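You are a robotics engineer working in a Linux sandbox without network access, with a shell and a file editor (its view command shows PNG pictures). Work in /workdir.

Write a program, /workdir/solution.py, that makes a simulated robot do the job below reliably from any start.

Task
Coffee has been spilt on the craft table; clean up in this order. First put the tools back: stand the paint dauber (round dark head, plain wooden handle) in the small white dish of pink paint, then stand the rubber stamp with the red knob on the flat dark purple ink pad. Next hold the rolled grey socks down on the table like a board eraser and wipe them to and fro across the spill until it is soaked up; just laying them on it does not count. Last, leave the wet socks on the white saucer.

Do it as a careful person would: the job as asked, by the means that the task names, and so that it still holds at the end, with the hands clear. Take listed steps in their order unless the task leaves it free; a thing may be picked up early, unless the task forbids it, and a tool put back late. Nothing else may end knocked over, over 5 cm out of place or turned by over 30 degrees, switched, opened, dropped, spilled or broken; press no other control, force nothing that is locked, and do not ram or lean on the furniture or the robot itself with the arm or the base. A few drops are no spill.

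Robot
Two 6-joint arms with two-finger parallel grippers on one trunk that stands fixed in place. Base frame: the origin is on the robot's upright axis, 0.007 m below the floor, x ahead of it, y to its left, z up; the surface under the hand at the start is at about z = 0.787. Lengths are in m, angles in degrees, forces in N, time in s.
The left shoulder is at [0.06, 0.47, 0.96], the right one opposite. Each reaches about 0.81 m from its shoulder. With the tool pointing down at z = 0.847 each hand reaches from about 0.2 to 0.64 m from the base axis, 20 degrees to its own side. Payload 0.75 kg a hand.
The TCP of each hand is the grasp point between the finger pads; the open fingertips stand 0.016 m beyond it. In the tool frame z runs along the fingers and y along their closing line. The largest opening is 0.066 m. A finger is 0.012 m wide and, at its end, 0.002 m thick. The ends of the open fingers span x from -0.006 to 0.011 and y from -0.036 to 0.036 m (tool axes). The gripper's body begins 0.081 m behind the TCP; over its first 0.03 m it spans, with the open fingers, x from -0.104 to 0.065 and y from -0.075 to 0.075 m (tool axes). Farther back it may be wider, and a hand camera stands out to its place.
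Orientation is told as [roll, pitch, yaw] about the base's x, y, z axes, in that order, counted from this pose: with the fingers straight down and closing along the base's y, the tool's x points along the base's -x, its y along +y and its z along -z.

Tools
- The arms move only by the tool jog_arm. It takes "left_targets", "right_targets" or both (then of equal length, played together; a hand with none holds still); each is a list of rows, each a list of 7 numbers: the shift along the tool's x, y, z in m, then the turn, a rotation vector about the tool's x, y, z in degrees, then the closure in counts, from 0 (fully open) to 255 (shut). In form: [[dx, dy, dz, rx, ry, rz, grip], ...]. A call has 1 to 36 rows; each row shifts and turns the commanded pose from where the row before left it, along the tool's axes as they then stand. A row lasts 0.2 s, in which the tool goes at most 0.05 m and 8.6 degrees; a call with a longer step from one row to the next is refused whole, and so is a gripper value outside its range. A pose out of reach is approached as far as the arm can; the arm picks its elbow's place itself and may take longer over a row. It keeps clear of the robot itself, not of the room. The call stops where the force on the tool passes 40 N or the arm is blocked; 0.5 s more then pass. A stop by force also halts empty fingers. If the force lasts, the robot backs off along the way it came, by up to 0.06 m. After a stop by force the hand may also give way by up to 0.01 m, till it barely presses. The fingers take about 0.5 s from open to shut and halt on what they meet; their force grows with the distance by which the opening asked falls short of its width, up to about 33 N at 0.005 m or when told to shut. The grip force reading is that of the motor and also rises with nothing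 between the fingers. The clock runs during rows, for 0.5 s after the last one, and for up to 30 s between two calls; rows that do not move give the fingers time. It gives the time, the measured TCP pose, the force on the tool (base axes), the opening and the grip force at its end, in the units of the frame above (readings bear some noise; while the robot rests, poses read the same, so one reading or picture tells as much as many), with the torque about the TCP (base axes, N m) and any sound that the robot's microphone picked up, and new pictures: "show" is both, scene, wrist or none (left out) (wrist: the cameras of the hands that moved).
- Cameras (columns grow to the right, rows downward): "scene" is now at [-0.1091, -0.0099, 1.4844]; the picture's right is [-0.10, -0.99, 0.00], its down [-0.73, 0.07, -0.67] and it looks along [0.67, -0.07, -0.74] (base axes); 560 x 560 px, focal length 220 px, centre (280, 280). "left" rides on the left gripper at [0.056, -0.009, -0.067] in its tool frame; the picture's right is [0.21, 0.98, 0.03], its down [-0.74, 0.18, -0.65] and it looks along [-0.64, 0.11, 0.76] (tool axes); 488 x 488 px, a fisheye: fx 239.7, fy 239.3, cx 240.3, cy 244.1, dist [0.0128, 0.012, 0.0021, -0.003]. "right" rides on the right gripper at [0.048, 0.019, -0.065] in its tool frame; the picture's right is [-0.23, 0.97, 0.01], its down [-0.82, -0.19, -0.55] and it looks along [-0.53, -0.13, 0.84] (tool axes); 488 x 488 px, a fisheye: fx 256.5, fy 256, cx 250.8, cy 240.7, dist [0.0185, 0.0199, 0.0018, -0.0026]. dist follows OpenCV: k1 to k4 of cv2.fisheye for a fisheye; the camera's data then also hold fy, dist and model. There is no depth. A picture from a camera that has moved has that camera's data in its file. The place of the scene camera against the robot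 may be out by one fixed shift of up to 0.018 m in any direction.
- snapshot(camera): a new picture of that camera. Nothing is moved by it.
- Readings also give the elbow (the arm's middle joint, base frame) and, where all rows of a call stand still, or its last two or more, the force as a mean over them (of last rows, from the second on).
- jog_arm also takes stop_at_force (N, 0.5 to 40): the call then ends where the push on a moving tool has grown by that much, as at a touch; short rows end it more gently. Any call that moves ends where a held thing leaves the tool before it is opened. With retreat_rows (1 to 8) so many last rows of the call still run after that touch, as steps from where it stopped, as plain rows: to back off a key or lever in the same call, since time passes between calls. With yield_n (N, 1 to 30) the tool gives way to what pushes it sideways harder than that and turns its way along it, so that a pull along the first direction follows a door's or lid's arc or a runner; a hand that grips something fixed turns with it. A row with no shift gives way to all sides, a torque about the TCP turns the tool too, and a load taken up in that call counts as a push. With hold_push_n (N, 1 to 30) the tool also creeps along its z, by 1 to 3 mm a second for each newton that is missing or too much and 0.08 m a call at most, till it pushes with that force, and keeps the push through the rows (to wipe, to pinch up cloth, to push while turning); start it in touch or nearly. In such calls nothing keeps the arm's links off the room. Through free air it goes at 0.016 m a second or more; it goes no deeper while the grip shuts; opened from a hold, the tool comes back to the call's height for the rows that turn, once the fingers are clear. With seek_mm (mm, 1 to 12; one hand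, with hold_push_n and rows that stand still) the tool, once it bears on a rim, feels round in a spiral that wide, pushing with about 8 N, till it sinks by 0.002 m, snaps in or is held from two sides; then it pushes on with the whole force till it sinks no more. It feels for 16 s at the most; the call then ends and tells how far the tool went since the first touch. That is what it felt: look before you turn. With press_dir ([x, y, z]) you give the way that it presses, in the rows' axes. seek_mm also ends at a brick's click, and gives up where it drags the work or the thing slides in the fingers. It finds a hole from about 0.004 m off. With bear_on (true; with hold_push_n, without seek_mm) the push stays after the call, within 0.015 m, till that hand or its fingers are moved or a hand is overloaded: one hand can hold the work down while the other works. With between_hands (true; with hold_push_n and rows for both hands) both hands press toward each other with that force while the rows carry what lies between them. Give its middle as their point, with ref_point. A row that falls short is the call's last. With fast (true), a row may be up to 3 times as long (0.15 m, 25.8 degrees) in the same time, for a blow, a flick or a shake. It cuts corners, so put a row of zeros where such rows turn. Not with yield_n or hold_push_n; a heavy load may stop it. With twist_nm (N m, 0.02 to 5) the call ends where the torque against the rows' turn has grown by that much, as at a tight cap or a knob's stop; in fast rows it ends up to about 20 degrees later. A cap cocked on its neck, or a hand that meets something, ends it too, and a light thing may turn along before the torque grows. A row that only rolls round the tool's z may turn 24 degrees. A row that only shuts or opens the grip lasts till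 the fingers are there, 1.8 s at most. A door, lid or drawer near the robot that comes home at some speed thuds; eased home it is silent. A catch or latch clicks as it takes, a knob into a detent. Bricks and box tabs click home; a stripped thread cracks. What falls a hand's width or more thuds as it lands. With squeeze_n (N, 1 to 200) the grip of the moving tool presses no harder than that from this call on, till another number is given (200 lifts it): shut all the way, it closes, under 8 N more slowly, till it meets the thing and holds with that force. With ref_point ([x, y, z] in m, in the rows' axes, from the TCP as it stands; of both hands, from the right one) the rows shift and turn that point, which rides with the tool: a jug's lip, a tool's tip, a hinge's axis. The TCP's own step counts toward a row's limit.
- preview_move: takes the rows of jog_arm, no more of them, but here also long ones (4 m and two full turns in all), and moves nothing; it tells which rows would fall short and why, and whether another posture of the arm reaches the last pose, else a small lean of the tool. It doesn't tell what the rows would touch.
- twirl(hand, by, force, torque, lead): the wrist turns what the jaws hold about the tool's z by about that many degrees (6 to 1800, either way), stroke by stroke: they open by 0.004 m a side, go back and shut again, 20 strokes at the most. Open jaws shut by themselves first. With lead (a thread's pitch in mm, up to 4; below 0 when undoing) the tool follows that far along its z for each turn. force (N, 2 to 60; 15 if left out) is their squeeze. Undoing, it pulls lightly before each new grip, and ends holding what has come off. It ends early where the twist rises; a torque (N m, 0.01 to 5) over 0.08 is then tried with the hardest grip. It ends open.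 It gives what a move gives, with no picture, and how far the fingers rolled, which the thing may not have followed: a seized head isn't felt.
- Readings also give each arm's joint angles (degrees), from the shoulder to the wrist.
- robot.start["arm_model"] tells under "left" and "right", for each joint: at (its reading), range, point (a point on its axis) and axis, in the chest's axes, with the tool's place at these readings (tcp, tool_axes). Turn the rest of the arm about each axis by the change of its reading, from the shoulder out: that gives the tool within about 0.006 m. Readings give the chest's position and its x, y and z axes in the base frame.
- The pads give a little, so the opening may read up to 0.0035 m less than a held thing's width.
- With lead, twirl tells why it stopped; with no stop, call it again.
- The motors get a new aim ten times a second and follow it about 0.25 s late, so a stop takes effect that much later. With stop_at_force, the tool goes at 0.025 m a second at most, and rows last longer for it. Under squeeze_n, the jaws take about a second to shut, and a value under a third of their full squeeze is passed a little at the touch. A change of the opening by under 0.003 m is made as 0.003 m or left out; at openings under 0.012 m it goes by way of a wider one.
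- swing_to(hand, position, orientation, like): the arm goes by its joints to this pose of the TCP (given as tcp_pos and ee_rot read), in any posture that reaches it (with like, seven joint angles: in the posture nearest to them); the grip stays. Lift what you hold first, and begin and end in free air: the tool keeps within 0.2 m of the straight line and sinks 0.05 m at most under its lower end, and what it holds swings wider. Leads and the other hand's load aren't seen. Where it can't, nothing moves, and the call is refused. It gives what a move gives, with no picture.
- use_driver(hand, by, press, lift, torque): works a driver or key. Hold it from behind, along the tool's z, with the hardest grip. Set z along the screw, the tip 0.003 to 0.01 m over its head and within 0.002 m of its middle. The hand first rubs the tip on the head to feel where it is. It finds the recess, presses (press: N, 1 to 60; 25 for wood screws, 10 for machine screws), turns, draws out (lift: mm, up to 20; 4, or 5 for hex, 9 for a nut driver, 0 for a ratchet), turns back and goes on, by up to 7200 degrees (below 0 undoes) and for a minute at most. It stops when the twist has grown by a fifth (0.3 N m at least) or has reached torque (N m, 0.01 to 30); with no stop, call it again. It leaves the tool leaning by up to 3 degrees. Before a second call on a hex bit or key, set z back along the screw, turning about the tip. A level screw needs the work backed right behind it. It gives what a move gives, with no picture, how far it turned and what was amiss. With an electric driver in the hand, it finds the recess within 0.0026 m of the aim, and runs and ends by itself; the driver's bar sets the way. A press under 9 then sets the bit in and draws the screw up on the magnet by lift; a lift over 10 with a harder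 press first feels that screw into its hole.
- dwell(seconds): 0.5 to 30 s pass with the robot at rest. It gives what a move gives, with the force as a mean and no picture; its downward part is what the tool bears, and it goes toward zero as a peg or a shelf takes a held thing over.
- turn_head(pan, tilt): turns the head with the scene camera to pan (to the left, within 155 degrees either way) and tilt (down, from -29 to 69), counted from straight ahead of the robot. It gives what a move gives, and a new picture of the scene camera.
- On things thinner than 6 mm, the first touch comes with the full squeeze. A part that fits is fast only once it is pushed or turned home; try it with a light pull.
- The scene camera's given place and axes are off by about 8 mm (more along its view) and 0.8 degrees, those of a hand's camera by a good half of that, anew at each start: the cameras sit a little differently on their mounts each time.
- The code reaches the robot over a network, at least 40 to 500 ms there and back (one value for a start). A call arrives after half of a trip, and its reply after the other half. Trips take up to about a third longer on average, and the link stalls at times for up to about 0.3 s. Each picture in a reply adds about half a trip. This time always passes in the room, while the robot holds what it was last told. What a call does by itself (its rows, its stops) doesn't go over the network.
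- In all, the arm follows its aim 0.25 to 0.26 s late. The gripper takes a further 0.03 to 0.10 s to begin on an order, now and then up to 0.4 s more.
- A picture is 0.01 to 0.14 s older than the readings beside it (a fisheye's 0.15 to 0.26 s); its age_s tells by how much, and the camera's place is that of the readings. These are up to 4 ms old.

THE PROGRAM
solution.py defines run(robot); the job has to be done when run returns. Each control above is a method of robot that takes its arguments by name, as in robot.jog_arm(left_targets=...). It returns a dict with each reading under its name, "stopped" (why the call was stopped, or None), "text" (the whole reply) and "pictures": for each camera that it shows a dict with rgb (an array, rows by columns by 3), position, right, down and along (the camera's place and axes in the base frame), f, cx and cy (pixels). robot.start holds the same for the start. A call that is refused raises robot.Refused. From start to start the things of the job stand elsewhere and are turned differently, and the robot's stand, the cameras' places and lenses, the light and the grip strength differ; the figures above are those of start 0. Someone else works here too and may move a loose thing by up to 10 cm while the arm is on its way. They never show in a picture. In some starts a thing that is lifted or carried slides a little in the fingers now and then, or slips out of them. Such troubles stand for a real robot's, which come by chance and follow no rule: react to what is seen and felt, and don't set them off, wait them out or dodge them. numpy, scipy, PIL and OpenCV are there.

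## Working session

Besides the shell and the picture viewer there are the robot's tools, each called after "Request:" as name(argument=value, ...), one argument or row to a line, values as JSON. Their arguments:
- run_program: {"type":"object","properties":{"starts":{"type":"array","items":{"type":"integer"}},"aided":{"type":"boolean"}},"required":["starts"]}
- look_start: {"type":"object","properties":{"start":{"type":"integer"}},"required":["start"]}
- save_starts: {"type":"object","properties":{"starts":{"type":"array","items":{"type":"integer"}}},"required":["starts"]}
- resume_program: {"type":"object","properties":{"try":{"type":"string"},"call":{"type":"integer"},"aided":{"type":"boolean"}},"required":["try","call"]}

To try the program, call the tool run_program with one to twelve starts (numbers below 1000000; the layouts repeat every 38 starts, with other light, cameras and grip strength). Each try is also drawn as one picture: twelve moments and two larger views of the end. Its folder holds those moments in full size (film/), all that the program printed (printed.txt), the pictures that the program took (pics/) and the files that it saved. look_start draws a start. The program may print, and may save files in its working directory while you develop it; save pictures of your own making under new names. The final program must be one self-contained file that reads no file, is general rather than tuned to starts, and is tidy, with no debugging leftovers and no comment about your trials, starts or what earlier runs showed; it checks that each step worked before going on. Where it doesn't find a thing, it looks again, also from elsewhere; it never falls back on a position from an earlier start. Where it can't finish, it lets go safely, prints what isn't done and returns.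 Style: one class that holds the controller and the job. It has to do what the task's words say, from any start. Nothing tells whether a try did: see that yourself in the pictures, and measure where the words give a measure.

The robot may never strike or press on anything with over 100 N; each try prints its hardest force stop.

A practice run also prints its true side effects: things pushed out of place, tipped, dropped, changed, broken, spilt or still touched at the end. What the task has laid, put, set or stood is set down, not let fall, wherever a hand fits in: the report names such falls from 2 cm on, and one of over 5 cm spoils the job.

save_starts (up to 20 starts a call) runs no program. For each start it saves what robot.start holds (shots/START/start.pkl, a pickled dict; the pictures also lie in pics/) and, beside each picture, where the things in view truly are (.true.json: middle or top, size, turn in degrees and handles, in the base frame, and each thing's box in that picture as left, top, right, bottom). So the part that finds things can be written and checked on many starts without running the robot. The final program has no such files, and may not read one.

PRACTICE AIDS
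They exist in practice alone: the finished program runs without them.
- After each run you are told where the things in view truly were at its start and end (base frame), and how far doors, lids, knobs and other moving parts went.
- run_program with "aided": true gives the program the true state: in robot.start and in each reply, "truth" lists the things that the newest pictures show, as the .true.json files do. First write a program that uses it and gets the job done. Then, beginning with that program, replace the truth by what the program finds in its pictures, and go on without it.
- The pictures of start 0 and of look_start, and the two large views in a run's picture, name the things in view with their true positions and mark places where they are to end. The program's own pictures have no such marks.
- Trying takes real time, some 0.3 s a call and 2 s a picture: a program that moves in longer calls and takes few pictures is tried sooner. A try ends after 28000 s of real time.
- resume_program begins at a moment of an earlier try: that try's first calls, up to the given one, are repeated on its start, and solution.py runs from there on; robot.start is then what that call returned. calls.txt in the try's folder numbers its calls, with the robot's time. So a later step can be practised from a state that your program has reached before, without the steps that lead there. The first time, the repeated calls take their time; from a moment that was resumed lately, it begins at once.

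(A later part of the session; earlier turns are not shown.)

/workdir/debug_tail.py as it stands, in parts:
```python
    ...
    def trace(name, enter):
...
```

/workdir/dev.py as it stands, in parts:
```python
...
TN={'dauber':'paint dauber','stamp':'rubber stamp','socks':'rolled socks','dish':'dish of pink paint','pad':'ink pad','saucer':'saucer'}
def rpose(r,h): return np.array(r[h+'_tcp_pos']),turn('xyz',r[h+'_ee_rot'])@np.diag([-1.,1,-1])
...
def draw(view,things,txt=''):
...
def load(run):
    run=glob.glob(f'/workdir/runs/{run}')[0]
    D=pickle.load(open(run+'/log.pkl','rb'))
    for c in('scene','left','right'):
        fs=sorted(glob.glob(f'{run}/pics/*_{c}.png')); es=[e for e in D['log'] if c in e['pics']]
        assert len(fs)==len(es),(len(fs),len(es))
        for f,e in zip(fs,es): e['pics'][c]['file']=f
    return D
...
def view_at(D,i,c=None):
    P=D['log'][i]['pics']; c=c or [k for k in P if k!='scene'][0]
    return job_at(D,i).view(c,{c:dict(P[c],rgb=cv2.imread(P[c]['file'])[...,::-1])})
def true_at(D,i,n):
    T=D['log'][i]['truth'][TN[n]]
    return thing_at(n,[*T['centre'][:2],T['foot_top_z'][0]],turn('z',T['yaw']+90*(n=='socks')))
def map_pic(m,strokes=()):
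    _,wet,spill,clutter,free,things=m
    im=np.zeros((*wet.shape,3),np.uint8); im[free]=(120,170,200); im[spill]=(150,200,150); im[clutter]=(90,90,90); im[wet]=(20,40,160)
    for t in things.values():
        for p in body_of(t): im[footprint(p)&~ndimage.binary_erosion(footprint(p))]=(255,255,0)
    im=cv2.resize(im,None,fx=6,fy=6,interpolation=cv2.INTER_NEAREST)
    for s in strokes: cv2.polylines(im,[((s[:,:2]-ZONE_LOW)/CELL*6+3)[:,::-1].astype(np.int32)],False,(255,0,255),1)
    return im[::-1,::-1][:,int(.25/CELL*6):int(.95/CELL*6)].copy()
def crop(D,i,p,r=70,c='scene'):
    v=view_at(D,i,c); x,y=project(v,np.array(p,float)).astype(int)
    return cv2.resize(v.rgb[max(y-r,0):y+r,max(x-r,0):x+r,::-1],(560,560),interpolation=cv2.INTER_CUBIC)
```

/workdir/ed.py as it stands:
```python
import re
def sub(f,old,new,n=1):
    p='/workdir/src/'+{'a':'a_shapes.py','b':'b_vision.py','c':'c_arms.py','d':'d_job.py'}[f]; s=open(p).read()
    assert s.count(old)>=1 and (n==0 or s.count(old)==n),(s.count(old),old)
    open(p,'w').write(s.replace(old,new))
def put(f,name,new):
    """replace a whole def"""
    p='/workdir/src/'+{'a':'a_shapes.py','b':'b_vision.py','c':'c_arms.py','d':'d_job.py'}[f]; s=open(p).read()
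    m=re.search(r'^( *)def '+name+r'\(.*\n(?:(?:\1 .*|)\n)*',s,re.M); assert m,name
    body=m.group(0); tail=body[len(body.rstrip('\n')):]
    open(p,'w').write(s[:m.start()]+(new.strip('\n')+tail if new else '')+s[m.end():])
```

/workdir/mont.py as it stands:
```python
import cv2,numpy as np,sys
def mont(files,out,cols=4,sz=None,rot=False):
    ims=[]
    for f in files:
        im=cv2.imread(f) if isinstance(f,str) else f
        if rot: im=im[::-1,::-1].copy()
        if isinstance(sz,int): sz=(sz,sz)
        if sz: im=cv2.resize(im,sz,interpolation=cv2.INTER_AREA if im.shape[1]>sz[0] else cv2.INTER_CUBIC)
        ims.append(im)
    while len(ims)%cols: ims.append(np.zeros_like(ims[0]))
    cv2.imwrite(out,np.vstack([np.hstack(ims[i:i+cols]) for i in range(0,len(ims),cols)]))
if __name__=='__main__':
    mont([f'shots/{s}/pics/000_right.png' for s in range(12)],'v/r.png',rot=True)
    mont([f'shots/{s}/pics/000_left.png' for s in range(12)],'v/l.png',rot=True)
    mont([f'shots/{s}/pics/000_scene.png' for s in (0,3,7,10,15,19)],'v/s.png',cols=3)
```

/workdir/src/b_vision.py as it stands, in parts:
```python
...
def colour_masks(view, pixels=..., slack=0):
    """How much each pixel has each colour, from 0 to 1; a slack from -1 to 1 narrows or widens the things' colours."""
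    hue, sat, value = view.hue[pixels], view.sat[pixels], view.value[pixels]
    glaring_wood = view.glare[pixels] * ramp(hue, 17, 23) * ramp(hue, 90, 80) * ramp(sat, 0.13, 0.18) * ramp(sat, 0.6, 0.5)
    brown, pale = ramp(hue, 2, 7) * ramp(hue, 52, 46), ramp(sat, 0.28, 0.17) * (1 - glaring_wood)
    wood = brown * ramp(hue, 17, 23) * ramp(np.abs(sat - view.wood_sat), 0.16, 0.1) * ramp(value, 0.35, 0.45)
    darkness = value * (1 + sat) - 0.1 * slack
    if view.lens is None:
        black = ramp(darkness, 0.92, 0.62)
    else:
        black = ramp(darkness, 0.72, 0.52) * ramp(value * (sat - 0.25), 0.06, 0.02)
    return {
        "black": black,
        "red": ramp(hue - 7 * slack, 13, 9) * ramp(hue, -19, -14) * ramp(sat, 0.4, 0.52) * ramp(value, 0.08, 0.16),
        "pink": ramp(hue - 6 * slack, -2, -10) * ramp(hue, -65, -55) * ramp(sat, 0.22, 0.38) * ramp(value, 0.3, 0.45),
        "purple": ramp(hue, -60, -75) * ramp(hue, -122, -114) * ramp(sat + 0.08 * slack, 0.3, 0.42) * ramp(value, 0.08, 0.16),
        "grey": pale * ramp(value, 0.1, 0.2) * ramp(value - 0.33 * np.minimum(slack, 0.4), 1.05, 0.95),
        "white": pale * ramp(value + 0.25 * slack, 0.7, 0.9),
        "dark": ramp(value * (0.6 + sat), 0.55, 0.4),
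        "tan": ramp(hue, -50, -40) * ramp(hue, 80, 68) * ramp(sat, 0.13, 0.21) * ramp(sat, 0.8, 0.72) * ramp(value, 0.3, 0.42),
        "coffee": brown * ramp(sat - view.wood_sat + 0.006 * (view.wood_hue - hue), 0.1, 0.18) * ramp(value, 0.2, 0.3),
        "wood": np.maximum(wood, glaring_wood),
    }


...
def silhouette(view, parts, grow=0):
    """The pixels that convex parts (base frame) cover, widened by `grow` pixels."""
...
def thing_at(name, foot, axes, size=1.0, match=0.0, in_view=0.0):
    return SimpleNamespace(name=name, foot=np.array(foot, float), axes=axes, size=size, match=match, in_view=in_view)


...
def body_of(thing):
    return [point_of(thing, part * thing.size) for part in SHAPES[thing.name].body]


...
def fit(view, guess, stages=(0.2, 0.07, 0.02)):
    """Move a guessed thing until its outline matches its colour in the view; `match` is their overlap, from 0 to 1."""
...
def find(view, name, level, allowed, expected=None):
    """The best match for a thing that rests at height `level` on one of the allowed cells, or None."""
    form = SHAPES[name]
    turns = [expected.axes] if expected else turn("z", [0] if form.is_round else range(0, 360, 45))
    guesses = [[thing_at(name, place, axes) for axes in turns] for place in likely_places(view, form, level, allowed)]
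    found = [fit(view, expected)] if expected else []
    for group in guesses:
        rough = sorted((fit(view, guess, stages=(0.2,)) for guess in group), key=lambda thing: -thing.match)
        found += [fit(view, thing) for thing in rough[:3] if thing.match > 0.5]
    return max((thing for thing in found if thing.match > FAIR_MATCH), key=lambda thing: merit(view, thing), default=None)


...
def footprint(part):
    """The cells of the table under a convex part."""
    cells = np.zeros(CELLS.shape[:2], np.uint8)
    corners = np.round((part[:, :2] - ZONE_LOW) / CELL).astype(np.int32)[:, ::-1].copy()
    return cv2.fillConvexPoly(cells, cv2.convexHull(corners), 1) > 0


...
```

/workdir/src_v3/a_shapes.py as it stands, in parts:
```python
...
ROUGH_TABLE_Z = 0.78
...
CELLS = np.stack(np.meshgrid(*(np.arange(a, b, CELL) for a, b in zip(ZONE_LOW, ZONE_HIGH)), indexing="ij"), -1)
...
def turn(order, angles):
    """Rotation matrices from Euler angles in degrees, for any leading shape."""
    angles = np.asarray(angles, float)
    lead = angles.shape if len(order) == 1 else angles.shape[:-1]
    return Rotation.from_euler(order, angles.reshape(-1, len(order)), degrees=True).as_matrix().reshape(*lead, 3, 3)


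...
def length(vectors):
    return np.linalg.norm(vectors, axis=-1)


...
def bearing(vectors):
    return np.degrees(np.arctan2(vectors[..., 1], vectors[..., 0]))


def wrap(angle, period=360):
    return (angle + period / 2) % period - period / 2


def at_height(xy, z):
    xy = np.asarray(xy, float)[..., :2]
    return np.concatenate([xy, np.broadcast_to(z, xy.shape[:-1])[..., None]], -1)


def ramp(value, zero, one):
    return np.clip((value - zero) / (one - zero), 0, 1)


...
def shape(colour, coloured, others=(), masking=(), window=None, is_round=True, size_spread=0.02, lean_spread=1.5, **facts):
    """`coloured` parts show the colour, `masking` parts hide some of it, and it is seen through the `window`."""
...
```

```bash
cd /workdir && cat jumps.py; cat > t32.py <<'EOF'
from dev import *
import re,os
D=load('018_start118'); L=D['log']
print([(k,L[k]['r']['time'],L[k]['r']['right_finger_force'],L[k]['r']['right_opening']) for k in (8,9,10,23,24,25,26,27)])
n=0
for run in sorted(glob.glob('runs/0*')):
    if not os.path.exists(run+'/trace.txt') or not os.path.exists(run+'/log.pkl') or run[5:8] in('014','015','017'): continue
    L=pickle.load(open(run+'/log.pkl','rb'))['log']; name=None; n+=1
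    for l in open(run+'/trace.txt'):
        if m:=re.search(r'> pick (\w+)',l): name=m[1]
        if m:=re.search(r'#(\d+) .*> set_grip (\w+) 255',l):
            i=int(m[1])+1; h=m[2]; prev=None
            for k in range(i,len(L)):
                r=L[k]['r']
                if h+'_opening' not in r: continue
                if r[h+'_opening']>.063 or TN[name] not in L[k]['truth']: break
                tcp,tool=rpose(r,h); rel=(np.array(L[k]['truth'][TN[name]]['centre'])-tcp)
                if prev is not None and (abs(rel[2]-prev[0][2])>.005+.04*length(tcp-prev[1]) or 'left the tool' in r['text']): print(run[5:],name,'call',k-i,'dz',round((rel[2]-prev[0][2])*1000),'moved',((tcp-prev[1])*1000).round(),'F',prev[2],r[h+'_finger_force'],'op',r[h+'_opening'],'tilt',L[k]['truth'][TN[name]]['tilt'],'LEFT'*('left the tool' in r['text']))
                if r[h+'_opening']<.005: break
                prev=rel,tcp,r[h+'_finger_force']
print(n)
EOF
python t32.py | tail -30
```

```text
from dev import *
import os
for run in sorted(glob.glob(f'runs/{sys.argv[1]}*')):
    if not os.path.exists(run+'/log.pkl'): continue
    L=pickle.load(open(run+'/log.pkl','rb')); L=L['log'] if isinstance(L,dict) else L; out=[]
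    for n,N in TN.items():
        for i in range(1,len(L)):
            a,b=L[i-1]['truth'].get(N),L[i]['truth'].get(N)
            if a and b and length(np.subtract(a['centre'],b['centre']))>.012:
                r=[e['r'] for e in L[:i+1] if 'right_tcp_pos' in e['r']][-1]
                if not any(length(np.subtract(r[h+'_tcp_pos'],b['centre']))<.06 and .005<r[h+'_opening']<.06 for h in SIDES): out.append((n,i,a['centre'],b['centre']))
    print(run[5:],out[:3])
[(8, 26.6, 22.0, 0.0115), (9, 27.9, 22.0, 0.0112), (10, 31.9, 15.7, 0.0), (23, 68.9, 21.9, 0.0125), (24, 70.9, 22.6, 0.0125), (25, 75.5, 21.8, 0.0123), (26, 76.8, 22.5, 0.0123), (27, 77.7, 22.1, 0.0123)]
005_start14 socks call 2 dz -14 moved [197.  72.  -5.] F 29.5 28.7 op 0.0383 tilt 5 
005_start19 dauber call 3 dz -852 moved [ -2.  -2. -13.] F 32.1 25.3 op 0.0 tilt 101 LEFT
006_start0 dauber call 3 dz 12 moved [-36. -55. -26.] F 32.5 32.7 op 0.011 tilt 55 
006_start3 dauber call 3 dz 24 moved [-36. -20. -22.] F 33.3 33.1 op 0.0108 tilt 58 
006_start5 dauber call 3 dz 20 moved [ -2.   1. -19.] F 33.3 32.7 op 0.0068 tilt 50 
007_start0 dauber call 3 dz 12 moved [-38. -53. -26.] F 33.7 33.0 op 0.011 tilt 54 
007_start3 dauber call 3 dz 23 moved [-38. -21. -23.] F 33.0 33.5 op 0.0109 tilt 58 
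007_start3 dauber call 2 dz -32 moved [ 7. -9. 50.] F 33.1 33.2 op 0.014 tilt 5 
007_start3 stamp call 3 dz 18 moved [-12.  -9.  -9.] F 32.5 32.4 op 0.0252 tilt 83 
007_start3 stamp call 2 dz -13 moved [-107.  -89.    8.] F 33.1 27.5 op 0.026 tilt 19 
007_start5 dauber call 3 dz 7 moved [ -3.   1. -20.] F 32.8 33.1 op 0.0144 tilt 57 
007_start5 dauber call 2 dz -45 moved [  3. -87.  31.] F 32.6 25.6 op 0.0 tilt 102 LEFT
007_start5 dauber call 1 dz -33 moved [ 0. -0. 29.] F 33.5 25.6 op 0.0 tilt 102 LEFT
008_start14 socks call 2 dz -15 moved [124.  29. -52.] F 30.4 29.7 op 0.0381 tilt 1 
008_start51 dauber call 1 dz -19 moved [ 0. -1. 34.] F 26.9 27.2 op 0.0109 tilt 7 
011_start53 dauber call 2 dz -49 moved [ 74. -28.  30.] F 26.9 19.6 op 0.0 tilt 0 LEFT
016_start20 socks call 2 dz -11 moved [66. 35.  1.] F 19.4 19.0 op 0.0398 tilt 6 
018_start116 socks call 2 dz 8 moved [55. 14. -5.] F 30.8 30.9 op 0.0372 tilt 5 
018_start118 dauber call 1 dz -19 moved [ 1.  0. 21.] F 22.0 22.0 op 0.0112 tilt 6 
018_start118 dauber call 2 dz -46 moved [ 33. 181.  21.] F 22.0 15.7 op 0.0 tilt 88 LEFT
018_start134 socks call 2 dz -9 moved [68. 33.  5.] F 30.1 29.9 op 0.037 tilt 6 
65
```

```bash
cd /workdir && cat > t33.py <<'EOF'
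from dev import *
for run in sys.argv[1:]:
    L=load(run)['log']; print(run)
    for n in ('dish','pad','saucer'):
        N=TN[n]
        for i in range(1,len(L)):
            a,b=L[i-1]['truth'].get(N),L[i]['truth'].get(N)
            if a and b and (length(np.subtract(a['centre'],b['centre']))>.0025 or abs(wrap(a['yaw']-b['yaw']))>3): print('  ',n,i,(np.subtract(b['centre'],a['centre'])*1000).round(),wrap(b['yaw']-a['yaw']))
EOF
python t33.py 018_start122 018_start115; cat t22.py
```

```text
018_start122
   dish 94 [-7. 56.  0.] -88.0
   pad 94 [ 8. 21.  0.] 5.0
   saucer 36 [30. 52.  0.] 0.0
018_start115
   dish 115 [ 5. -3.  0.] 7.0
   dish 130 [ 5. -3.  0.] 7.0
   dish 162 [ 5. -6.  0.] 9.0
from dev import *
ims=[]
for run in sys.argv[1:]:
    D=load(run); M=D['maps']
    for k,m in enumerate(M):
        if len(m)==2 and m[1]:
            prev=[x for x in M[:k] if len(x)>2][-1]
            im=map_pic(prev,m[1]); cv2.putText(im,f'{run} #{m[0]}',(5,25),0,.8,(255,255,255),2); ims.append(im)
            ims.append(crop(D,prev[0],np.r_[CELLS[prev[2]].mean(0),.78],60))
mont(ims,'v/a.png',4,380)
```

```bash
cd /workdir && sed 's/play.*bias[^F]*//' runs/018_start122/trace.txt | awk '/#7[5-9] .*sight/{print} /#80 /{p=1} /#99 /{p=0} p' | cut -c1-130 | grep -v '#8[6-9] r\|#90 r'; cat > t28.py <<'EOF'
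from dev import *
ims=[]
for run,which in (('018_start122',[0]),('018_start115',[0,2,4])):
    D=load(run); M=D['maps']; S=[k for k,m in enumerate(M) if len(m)==2 and m[1]]; print([M[k][0] for k in S])
    for k in [S[w] for w in which]:
        m=M[k]; prev=[x for x in M[:k] if len(x)>2][-1]
        im=map_pic(prev,m[1]); cv2.putText(im,f'{run} #{m[0]}',(5,25),0,.8,(255,255,255),2); ims.append(im)
        ims.append(crop(D,prev[0],np.r_[CELLS[prev[2]].mean(0),.78],60))
mont(ims,'v/a.png',4,350)
EOF
python t28.py
```

```text
  #80 r to [ 0.507 -0.09   0.815 40.346 15.278] miss [-2.3  6.3  6.8] F18 op 0.0367
  #80 t204.9 > survey
   #81 r to [ 0.505 -0.083  0.855 40.346 15.278] miss [ 0.1 -0.3 -4. ] F9 op 0.0367
   #82 r to [ 0.396 -0.318  0.859 24.204 15.278] miss [1.1 3.1 7.5] F16 op 0.0367
   #83 scene dau:there0.93 sta:there0.94 dis:there1.00 pad:hidden sau:there0.99
   wet 2 of 1146
  strokes ()
  strokes (arr(14, 5))
  #84 r to [ 0.482 -0.048  0.855 44.969 15.278] miss [-1.5 -5.  -5.1] F7 op 0.0367
  #84 scene dau:there0.95 sta:there0.95 dis:there0.99 pad:hidden sau:there0.99
  #84 t217.2 > lower_to_touch right [ 0.482 -0.048  0.82  44.969 15.278]
   #85 r to [ 0.482 -0.048  0.847 44.969 15.278] miss [2.7 1.9 0.6] F23 op 0.0367
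   #91 r to [ 0.482 -0.048  0.823 44.969 15.278] miss [ 2.5  1.8 -0.2] F7 op 0.0371
   #92 r to [ 0.482 -0.048  0.819 44.969 15.278] miss [2.6 2.2 3. ] F10 op 0.0371
   #93 r to [ 0.482 -0.048  0.815 44.969 15.278] miss [3.3 3.2 6.5] F10 op 0.0371
  #94 r to [ 0.478 -0.051  0.815 44.969 15.278] miss [0.2 7.5 7.2] F23 op 0.0371
  #94 t230.9 > survey
   #95 r to [ 0.479 -0.044  0.877 44.969 15.278] miss [ 4.   2.2 -6.5] F11 op 0.0371
   #96 r to [ 0.356 -0.359  0.859 20.491 15.278] miss [2.1 3.5 9. ] F16 op 0.0371
   #97 scene dau:moved0.89 sta:there0.92 dis:moved0.97 pad:moved0.98 sau:there0.99
        <dauber [0.493 0.11  0.786] m0.89 v1.00 lean 0 yaw 1 err [29. 30. -0.] truetilt 0>
        <dish [0.492 0.114 0.78 ] m0.97 v0.67 lean 0 yaw 17 err [31. 30. -2.] truetilt 0>
        <pad [0.501 0.205 0.78 ] m0.98 v0.57 lean 1 yaw 80 err [28. 33. -2.] truetilt 0>
   wet 0 of 1146
 #97 t238.2 > deliver
  #98 r to [ 0.387 -0.002  0.855 90.    15.278] miss [ 0.6 -5.  -5.6] F20 op 0.0371
  #98 scene dau:hidden sta:there0.96 dis:hidden pad:hidden sau:there0.99
  #98 t245.6 > lower_to_touch right [ 0.387 -0.002  0.82  90.    15.278]
[61, 83]
[44, 85, 102, 118, 133, 149]
```

View /workdir/v/a.png

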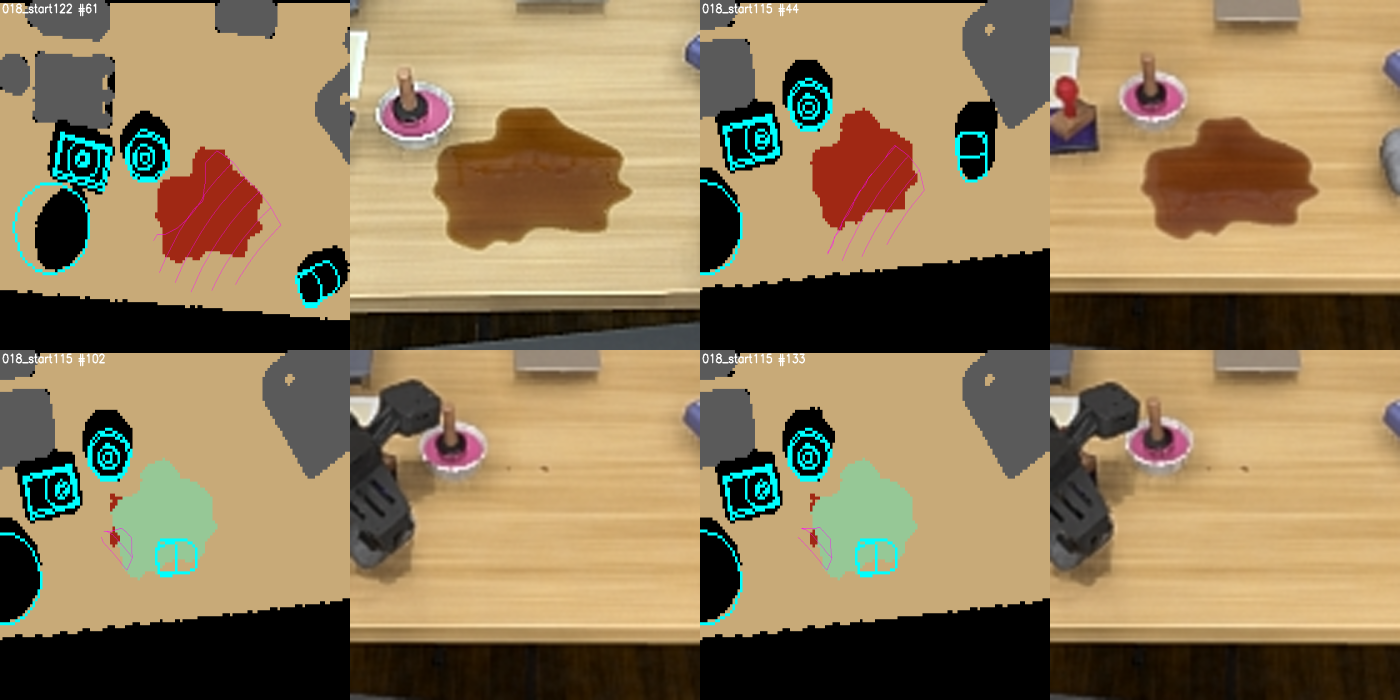

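```bash
cd /workdir && cat > t28.py <<'EOF'
from dev import *
D=load('018_start122'); M=D['maps']; L=D['log']
s=[m for m in M if len(m)==2 and m[1]][1][1][0]
print((s[:,:2]*1000).round().astype(int).tolist())
for i in (60,61,70,93,94):
    r=L[i]['r']
    if 'right_tcp_pos' in r: print(i,r['right_tcp_pos'],L[i]['truth']['rolled socks']['centre'],L[i]['truth']['rolled socks']['yaw'],L[i]['truth']['dish of pink paint']['centre'])
print([m[-1]['dish'].foot for m in M if len(m)>2][:8])
EOF
python t28.py; grep -n 'sight' runs/018_start122/trace.txt | grep -v again | cut -c1-120;  sed 's/play.*bias[^F]*//' runs/018_start126/trace.txt | grep -B7 -A1 'force on the tool' | head -9 | cut -c1-140; sed 's/play.*bias[^F]*//' runs/018_start115/trace.txt | grep -A14 'held <stamp' | grep -v ' l to' | cut -c1-150
```

```text
[[482, -48], [442, -48], [421, -32], [411, -22], [391, 3], [381, 28], [386, 48], [386, 48], [381, 28], [391, 3], [411, -22], [421, -32], [442, -48], [482, -48]]
60 [0.2623, -0.2943, 0.8203] [0.264, -0.301, 0.807] -157.0 [0.469, 0.026, 0.794]
61 [0.2621, -0.2943, 0.82] [0.262, -0.298, 0.807] -150.0 [0.469, 0.026, 0.794]
70 [0.3859, -0.2131, 0.8229] [0.384, -0.213, 0.81] 132.0 [0.469, 0.026, 0.794]
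93 [0.4852, -0.0446, 0.8216] [0.483, -0.046, 0.808] 138.0 [0.468, 0.028, 0.794]
94 [0.4786, -0.0438, 0.8218] [0.476, -0.045, 0.808] 138.0 [0.461, 0.084, 0.794]
[array([0.498, 0.053, 0.78 ]), array([0.5  , 0.054, 0.78 ]), array([0.5  , 0.054, 0.78 ]), array([0.5  , 0.054, 0.78 ]), array([0.5  , 0.054, 0.78 ]), array([0.492, 0.114, 0.78 ]), array([0.492, 0.114, 0.78 ]), array([0.492, 0.114, 0.78 ])]
15:  #4 sight = <dauber [ 0.536 -0.08   0.787] m0.95 v1.00 lean 3 yaw 29 err [-1.  7.  5.] truetilt 0>
19:  #5 sight = <dauber [ 0.538 -0.084  0.786] m0.97 v1.00 lean 2 yaw 25 err [1. 3. 4.] truetilt 0>
30:  #10 sight = <dish [0.468 0.03  0.783] m0.99 v0.69 lean 4 yaw 20 err [-1.  4.  1.] truetilt 0>
52:  #22 sight = <stamp [ 0.433 -0.224  0.79 ] m0.97 v1.00 lean 3 yaw 8 err [-6.  3.  8.] truetilt 0>
85:  #40 sight = <stamp [0.288 0.043 0.783] m0.95 v1.00 lean 3 yaw 48 err [-3. 12.  1.] truetilt 0>
96:  #45 sight = <pad [0.466 0.156 0.78 ] m1.00 v0.77 lean 1 yaw 77 err [ 0.  5. -2.] truetilt 0>
119:  #58 sight = <socks [ 0.265 -0.294  0.793] m0.98 v1.00 lean 0 yaw -70 err [ 1.  7. 11.] truetilt 0>
201:  #113 sight = <socks [0.389 0.003 0.782] m0.97 v1.00 lean 0 yaw -86 err [1. 6. 0.] truetilt 0>
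  #42 sight_again = <socks [ 0.463 -0.446  0.771] m0.86 v1.00 lean 0 yaw -10 err [ 6.  6. -5.] truetilt 0>
  #43 r to [ 0.463 -0.46   0.842 89.388 35.   ] miss [-0.4  6.9  0.5] F15 op 0.0659
  #43 sight_again = <socks [ 0.463 -0.447  0.772] m0.87 v1.00 lean 0 yaw -8 err [ 5.  5. -4.] truetilt 0>
  #44 r to [ 0.463 -0.461  0.843 89.388 35.   ] miss [2.3 1.6 0. ] F19 op 0.0655
  #44 sight_again = <socks [ 0.465 -0.451  0.771] m0.86 v1.00 lean 0 yaw -6 err [ 5.  7. -6.] truetilt 0>
  #45 r to [ 0.465 -0.465  0.842 89.388 35.   ] miss [0.9 1.7 0.3] F19 op 0.0655
  #45 sight_again = <socks [ 0.466 -0.456  0.771] m0.87 v1.00 lean 1 yaw -6 err [ 5.  7. -6.] truetilt 0>
   !! 46 jog_arm stopped in row 5 (right hand): the force on the tool passed its limit at 45 N (the readings are from after the stop); the c
   xx follow RuntimeError('stopped in row 5 (right hand): the force on the tool passed its limit at 45 N (the readings are from after the st
  #28 held <stamp [0.486 0.245 0.846] m0.00 v0.00 lean 1 yaw -3 err [-4.  2. -0.] truetilt 6> tilt 43 [ 0.037 -0.001  0.034]
  #28 sight = <pad [0.486 0.219 0.786] m1.00 v0.62 lean 1 yaw 102 err [ -1. -13.  -1.] truetilt 0>
  #29 t84.7 > lower_to_touch left [  0.487   0.215   0.851 -85.674  43.038]
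  #36 t93.7 > let_go
   #36 t93.7 > set_grip left 0
  #38 sight_again = <stamp [0.484 0.221 0.804] m0.96 v1.00 lean 3 yaw 2 err [-6.  9.  2.] truetilt 0>
```

```bash
cd /workdir && sed 's/play.*bias[^F]*//' runs/018_start126/trace.txt | awk '/pick socks/{p=1} /> wipe/{p=0} p' | grep -v 'scene\|wet\|xx\|#4[345] ' | cut -c1-120; cat > t28.py <<'EOF'
from dev import *
D=load('018_start126'); A=[]
for i in (41,43,45): A.append(draw(view_at(D,i),[],str(i)))
A.append(map_pic([m for m in D['maps'] if len(m)>2 and m[0]<42][-1])); 
m=[m for m in D['maps'] if len(m)>2 and m[0]<42][-1]
im=np.zeros((*m[1].shape,3),np.uint8); im[m[4]]=(120,170,200); im[m[3]]=90
for p in body_of(m[5]['socks']): im[footprint(p)]=(255,255,0)
A[-1]=cv2.resize(im[::-1,::-1][:,-140:-24],(488,488),interpolation=0)
A.append(crop(D,m[0],m[5]['socks'].foot,45))
mont(A,'v/a.png',5,290)
EOF
python t28.py
```

```text
 #40 t96.3 > pick socks
  #40 plan_pick = (right [ 0.456 -0.466  0.815 89.388 35.   ])
  #41 r to [ 0.456 -0.503  0.895 89.388 35.   ] miss [-1.9  2.6 -1. ] F7 op 0.0655
  #41 sight = <socks [ 0.46  -0.439  0.768] m0.78 v1.00 lean 0 yaw -49 err [  6.  21. -13.] truetilt 0>
  #42 r to [ 0.46  -0.453  0.839 89.388 35.   ] miss [ 2.1 -0.2  3.7] F14 op 0.0655
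  #42 sight_again = <socks [ 0.463 -0.446  0.771] m0.86 v1.00 lean 0 yaw -10 err [ 6.  6. -5.] truetilt 0>
   !! 46 jog_arm stopped in row 5 (right hand): the force on the tool passed its limit at 45 N (the readings are from af
 #46 t113.8 > survey
  #47 r to [ 0.33 -0.47  1.05  0.    0.  ] miss [-4.3 -7.1 -1.3] F14 op 0.0655
 #48 t119.6 > pick socks
  #48 plan_pick = (right [  0.466  -0.444   0.8   100.316  35.   ])
  #49 r to [  0.472  -0.481   0.88  100.316  35.   ] miss [-1.1 -2.1 -5.8] F4 op 0.0655
  #49 sight = <socks [ 0.461 -0.457  0.771] m0.78 v1.00 lean 0 yaw -54 err [ -1.  12. -10.] truetilt 0>
  #50 r to [  0.464  -0.47    0.842 100.316  35.   ] miss [ 1.2 -1.2 -1.6] F7 op 0.0655
  #50 sight_again = <socks [ 0.469 -0.463  0.774] m0.84 v1.00 lean 0 yaw -11 err [ 7.  6. -5.] truetilt 0>
  #51 r to [  0.471  -0.476   0.845 100.316  35.   ] miss [ 0.7 -0.9 -1.1] F17 op 0.0655
  #51 sight_again = <socks [ 0.471 -0.462  0.778] m0.85 v1.00 lean 1 yaw -2 err [ 4.  9. -3.] truetilt 0>
  #52 r to [  0.47   -0.457   0.809 100.316  35.   ] miss [  2.4 -11.8  16.5] F36 op 0.0625
  #52 sight_again = <socks [ 0.475 -0.465  0.782] m0.86 v0.93 lean 1 yaw 5 err [4. 4. 1.] truetilt 0>
  #53 r to [  0.474  -0.46    0.813 100.316  35.   ] miss [-3.3 -7.2 10.9] F40 op 0.0636
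  #53 sight_again = <socks [ 0.476 -0.467  0.784] m0.86 v0.92 lean 1 yaw 9 err [5. 2. 3.] truetilt 0>
  #53 t135.7 > set_grip right 255
```

View /workdir/v/a.png

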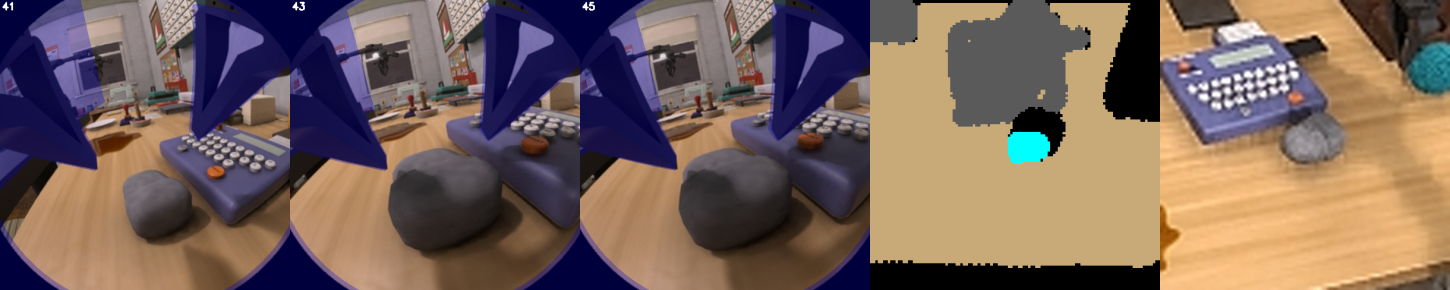

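```bash
cd /workdir && cat > t29.py <<'EOF'
from dev import *
import re,os
R=[];A=[]
blue=lambda v:v.sat*np.cos(np.radians(v.hue+115))
for run in sorted(glob.glob('runs/01[1368]_*')):
    D=load(os.path.basename(run))
    T=open(run+'/trace.txt').read()
    for i,foot,m,yaw in re.findall(r'#(\d+) sight = <socks \[(.*?)\] m([\d.]+) v[\d.]+ lean \d+ yaw (-?\d+)',T):
        i=int(i); v=view_at(D,i); th=fit(v,thing_at('socks',[float(x) for x in foot.split()],turn('z',int(yaw))))
        k=ndimage.binary_erosion(silhouette(v,body_of(th)),iterations=4)&~v.hidden
        R.append((np.percentile(blue(v)[k],[50,90]).round(2).tolist(),run[5:],float(m)))
        if float(m)<.88 and len(A)<9:
            cr=lambda im:im[120:460,80:420]
            A+=[cr(draw(v,[th])),cr(cv2.merge([(v.masks['grey']*255).astype(np.uint8)[::-1,::-1]]*3)),cr(cv2.applyColorMap((ramp(blue(v),-.2,.4)*255).astype(np.uint8)[::-1,::-1],cv2.COLORMAP_TURBO))]; print(run,i,m)
R.sort(); print(len(R),R[:3],R[len(R)//2],R[-7:])
mont(A,'v/a.png',6,220)
EOF
python t29.py
```

```text
runs/011_start16 95 0.83
runs/011_start46 109 0.87
runs/011_start47 58 0.86
59 [([0.0, 0.01], '013_start9', 0.98), ([-0.0, 0.03], '018_start122', 0.97), ([0.01, 0.02], '011_start53', 0.84)] ([0.04, 0.05], '018_start128', 0.95) [([0.07, 0.08], '011_start49', 0.82), ([0.07, 0.08], '013_start85', 0.98), ([0.07, 0.09], '013_start54', 0.98), ([0.07, 0.09], '018_start127', 0.98), ([0.07, 0.1], '018_start121', 0.98), ([0.08, 0.09], '018_start116', 0.96), ([0.09, 0.1], '011_start47', 0.86)]
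```

View /workdir/v/a.png

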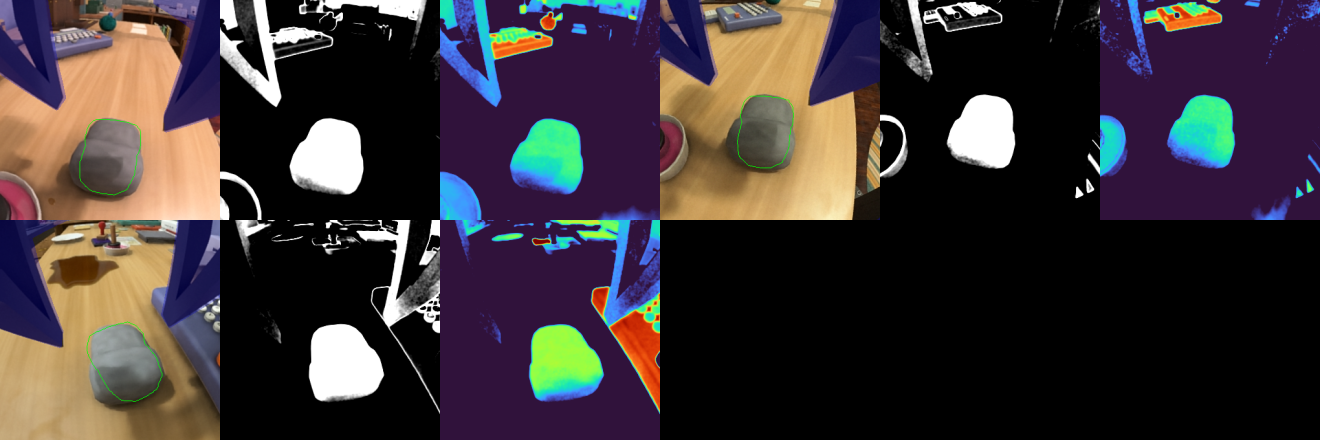

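```bash
cd /workdir && sed -i "s/01\[1368\]_\*/018_*/; s/print(run,i,m)/print(run,i,m,D['gains'],th.match,np.percentile(v.sat[k],[10,50,90]),np.percentile(v.value[k],[10,50,90]),v.wood_sat)/" t29.py && python t29.py | head -3
```

```text
runs/018_start126 41 0.78 {'right': array([0.955, 1.031, 1.014]), 'left': array([1.006, 0.962, 1.033]), 'scene': array([0.976, 1.011, 1.014])} 0.7719424460431654 [0.031 0.047 0.147] [0.299 0.579 0.7  ] 0.42270264
runs/018_start126 49 0.78 {'right': array([0.955, 1.031, 1.014]), 'left': array([1.006, 0.962, 1.033]), 'scene': array([0.976, 1.011, 1.014])} 0.7817258883248731 [0.027 0.048 0.159] [0.243 0.479 0.669] 0.4059124
19 [([-0.0, 0.03], '018_start122', 0.97), ([0.01, 0.03], '018_start134', 0.97), ([0.02, 0.03], '018_start125', 0.98)] ([0.04, 0.05], '018_start131', 0.98) [([0.05, 0.06], '018_start122', 0.98), ([0.05, 0.06], '018_start131', 0.98), ([0.06, 0.08], '018_start115', 0.97), ([0.06, 0.08], '018_start125', 0.93), ([0.07, 0.09], '018_start127', 0.98), ([0.07, 0.1], '018_start121', 0.98), ([0.08, 0.09], '018_start116', 0.96)]
```

View /workdir/v/a.png

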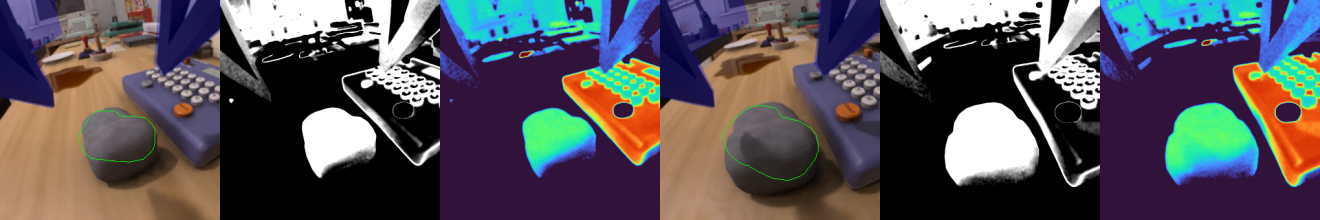

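```bash
cd /workdir && cat > t29.py <<'EOF'
from dev import *
import re,os
out=[]
for run in sorted(glob.glob('runs/01[368]_*')):
    D=load(os.path.basename(run))
    T=open(run+'/trace.txt').read()
    for i,foot,m,yaw in re.findall(r'#(\d+) sight = <socks \[(.*?)\] m([\d.]+) v[\d.]+ lean \d+ yaw (-?\d+)',T):
        i=int(i); v=view_at(D,i); tr=true_at(D,i,'socks'); sc=[m_ for m_ in D['maps'] if len(m_)>2 and m_[0]<i][-1][5]['socks']
        ty=bearing(tr.axes[:,0]); f=[float(x) for x in foot.split()]
        a,b=(fit(v,thing_at('socks',f,turn('z',ty+d))) for d in (0,180))
        e=round(wrap(bearing(sc.axes[:,0])-ty)); out.append((a.match,b.match,e))
        if abs(e)>15 or a.match<.93 or b.match>a.match-.03: print(run[5:],i,m,'scene yaw err',e,'true',round(a.match,2),round(wrap(bearing(a.axes[:,0])-ty)),'flip',round(b.match,2))
print(len(out),np.percentile(np.abs(out),[5,50,95],axis=0))
EOF
python t29.py; grep -n 'socks \[' runs/018_start128/trace.txt | cut -c1-130
```

```text
013_start77 43 0.91 scene yaw err -2 true 0.92 -5 flip 0.78
016_start20 118 0.94 scene yaw err 2 true 0.93 -2 flip 0.78
018_start126 41 0.78 scene yaw err 168 true 0.82 -4 flip 0.78
018_start126 49 0.78 scene yaw err -179 true 0.86 -1 flip 0.77
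43 [[0.92  0.778 0.   ]
 [0.973 0.822 2.   ]
 [0.983 0.846 4.   ]]
7:       <socks [ 0.246 -0.299  0.779] m0.97 v1.00 lean 0 yaw -19 err [5. 1. 0.] truetilt 0>
88:  #43 sight = <socks [ 0.244 -0.304  0.776] m0.95 v1.00 lean 0 yaw -13 err [ 3. -4. -3.] truetilt 0>
90:  #44 sight_again = <socks [ 0.239 -0.303  0.775] m0.92 v1.00 lean 1 yaw -12 err [-2. -3. -4.] truetilt 0>
92:  #45 sight_again = <socks [ 0.24  -0.302  0.776] m0.93 v1.00 lean 1 yaw -12 err [-1. -2. -3.] truetilt 0>
94:  #46 sight_again = <socks [ 0.247 -0.303  0.793] m0.73 v0.84 lean 1 yaw -23 err [ 6. -3. 14.] truetilt 0>
96:  #47 sight_again = <socks [ 0.241 -0.301  0.777] m0.88 v1.00 lean 1 yaw -13 err [-2. -3. -2.] truetilt 0>
98:  #48 sight_again = <socks [ 0.245 -0.303  0.793] m0.76 v0.84 lean 1 yaw -18 err [ 2. -5. 14.] truetilt 0>
100:  #49 sight_again = <socks [ 0.241 -0.3    0.778] m0.87 v1.00 lean 1 yaw -11 err [-2. -2. -1.] truetilt 0>
```

```bash
cd /workdir && cat > t30.py <<'EOF'
from dev import *
import re,os
def one(run):
    out={}; D=load(os.path.basename(run)); T=open(run+'/trace.txt').read()
    for i,kind,foot,m in re.findall(r'#(\d+) (sight\w*) = <socks \[(.*?)\] m([\d.]+)',T):
        i=int(i); tr=true_at(D,i,'socks')
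        if kind=='sight': prev=at_height([float(x) for x in foot.split()],tr.foot[2])
        th=fit(view_at(D,i),thing_at('socks',prev,tr.axes)); out[run[5:],i]=(th.match,th.foot-tr.foot)
    i=int(re.findall(r'#(\d+) scene',T)[0]); th=[m for m in D['maps'] if len(m)>2][0][-1]['socks']
    th=find(view_at(D,i,'scene'),'socks',ROUGH_TABLE_Z,np.ones(CELLS.shape[:2],bool)); out[run[5:],-i]=(th.match,th.foot)
    return out
R={}
for r in sorted(glob.glob('runs/01[368]_*')): R.update(one(r))
pickle.dump(R,open(f'/tmp/{sys.argv[1]}.pkl','wb')); print(len(R),np.percentile([v[0] for v in R.values()],[0,1,5,25,50]))
if len(sys.argv)>2:
    O=pickle.load(open(f'/tmp/{sys.argv[2]}.pkl','rb'))
    for k in R:
        if R[k][0]<O[k][0]-.015 or length(R[k][1]-O[k][1])>.005 or R[k][0]<.87: print(k,round(O[k][0],2),round(R[k][0],2),(O[k][1]*1000).round(),(R[k][1]*1000).round())
EOF
python t30.py old && python - <<'EOF'
from ed import *
sub('b','''        "grey": pale * ramp(value, 0.1, 0.2) * ramp(value - 0.33 * np.minimum(slack, 0.4), 1.05, 0.95),
''','''        "grey": np.maximum(pale, tinged) * ramp(value, 0.1, 0.2) * ramp(value - 0.33 * np.minimum(slack, 0.4), 1.05, 0.95),
''')
sub('b','''    darkness = value * (1 + sat) - 0.1 * slack
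''','''    tinged = ramp(sat - 0.12 * np.abs(slack), 0.28, 0.17) * ramp(value, 0.55, 0.4)
    darkness = value * (1 + sat) - 0.1 * slack
''')
sub('b','''    turns = [expected.axes] if expected else turn("z", [0] if form.is_round else range(0, 360, 45))
''','''    turns = turn("z", range(0, 360, 360 if form.is_round else 180 if expected else 45)) @ (expected.axes if expected else np.eye(3))
''')
EOF
python t30.py new old
```

```text
163 [0.679 0.784 0.871 0.941 0.964]
163 [0.755 0.804 0.867 0.951 0.969]
('016_start20', 118) 0.93 0.97 [ -2. -10.   4.] [-2. -5.  7.]
('016_start20', 120) 0.89 0.96 [-1. -8.  6.] [-0. -3.  8.]
('016_start23', 43) 0.87 0.87 [ -0. -10.   3.] [ -0. -10.   3.]
('016_start23', -3) 0.87 0.87 [ 402. -334.  779.] [ 402. -334.  779.]
('018_start122', 59) 0.91 0.88 [0. 5. 9.] [1. 5. 9.]
('018_start122', 60) 0.89 0.85 [0. 1. 5.] [0. 0. 8.]
('018_start126', 41) 0.8 0.87 [-2.  7.  3.] [-2.  3.  4.]
('018_start126', 50) 0.81 0.84 [-1.  4.  3.] [-2.  2.  3.]
('018_start126', -3) 0.85 0.85 [ 466. -468.  780.] [ 466. -468.  780.]
('018_start128', 46) 0.68 0.75 [  9. -13.  22.] [ 7. -5. 12.]
('018_start128', 47) 0.89 0.87 [-2. -3. -3.] [-2. -3. -2.]
('018_start128', 48) 0.75 0.78 [ 0. -4. 10.] [ 2. -5. 10.]
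('018_start128', 49) 0.89 0.82 [-2. -2. -2.] [ 2. -3.  3.]
('018_start131', 79) 0.95 0.93 [-1.  1.  6.] [-1.  1.  6.]
```

```bash
cd /workdir && ls runs/011_start53 && cat runs/011_start53/printed.txt | head -5; grep -n 'carry_gap' src/*.py | cut -c1-170
```

```text
calls.txt
film
film.png
log.pkl
pics
printed.txt
solution.py
trace.txt
dauber: the place is further off than planned
dauber: it slipped out of the fingers
socks: the socks may have moved
socks: the socks is no longer where it was
socks: the hand's camera does not show the socks where it was expected
src/a_shapes.py:103:                    lean_spread=4, grip_height=0.06, grip_width=(0.006, 0.024), most_tilt=65, carry_gap=0.022, home="dish",
src/a_shapes.py:109:                   lean_spread=4, grip_height=0.052, grip_width=(0.006, 0.032), most_tilt=65, carry_gap=0.022, home="pad",
src/a_shapes.py:114:                   lean_spread=0.3, grip_height=0.035, grip_width=(0.015, 0.062), most_tilt=35, carry_gap=0.035, home="saucer"),
src/d_job.py:110:        arm, gap = self.arms[hand], SHAPES[self.held.name].carry_gap - 0.008
src/d_job.py:149:        tops = ROUGH_TABLE_Z + shift[2] + SHAPES[name].carry_gap + ndimage.maximum_filter(self.heights(name), 9)
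src/d_job.py:283:        self.carry(self.resting_pose((0.4, middle + 0.29 * SIDES[hand])) + SHAPES[self.held.name].carry_gap * RISE)
src/d_job.py:575:        pictures = self.carry(self.holding_poses(place, heading) + SHAPES[name].carry_gap * RISE, show="both")
src/d_job.py:637:                self.check_unmoved(self.carry(stroke[0] + SHAPES["socks"].carry_gap * RISE, show="scene"))
src/d_job.py:673:            self.set_down(self.pose(self.held.hand) - SHAPES[self.held.name].carry_gap * RISE)
```

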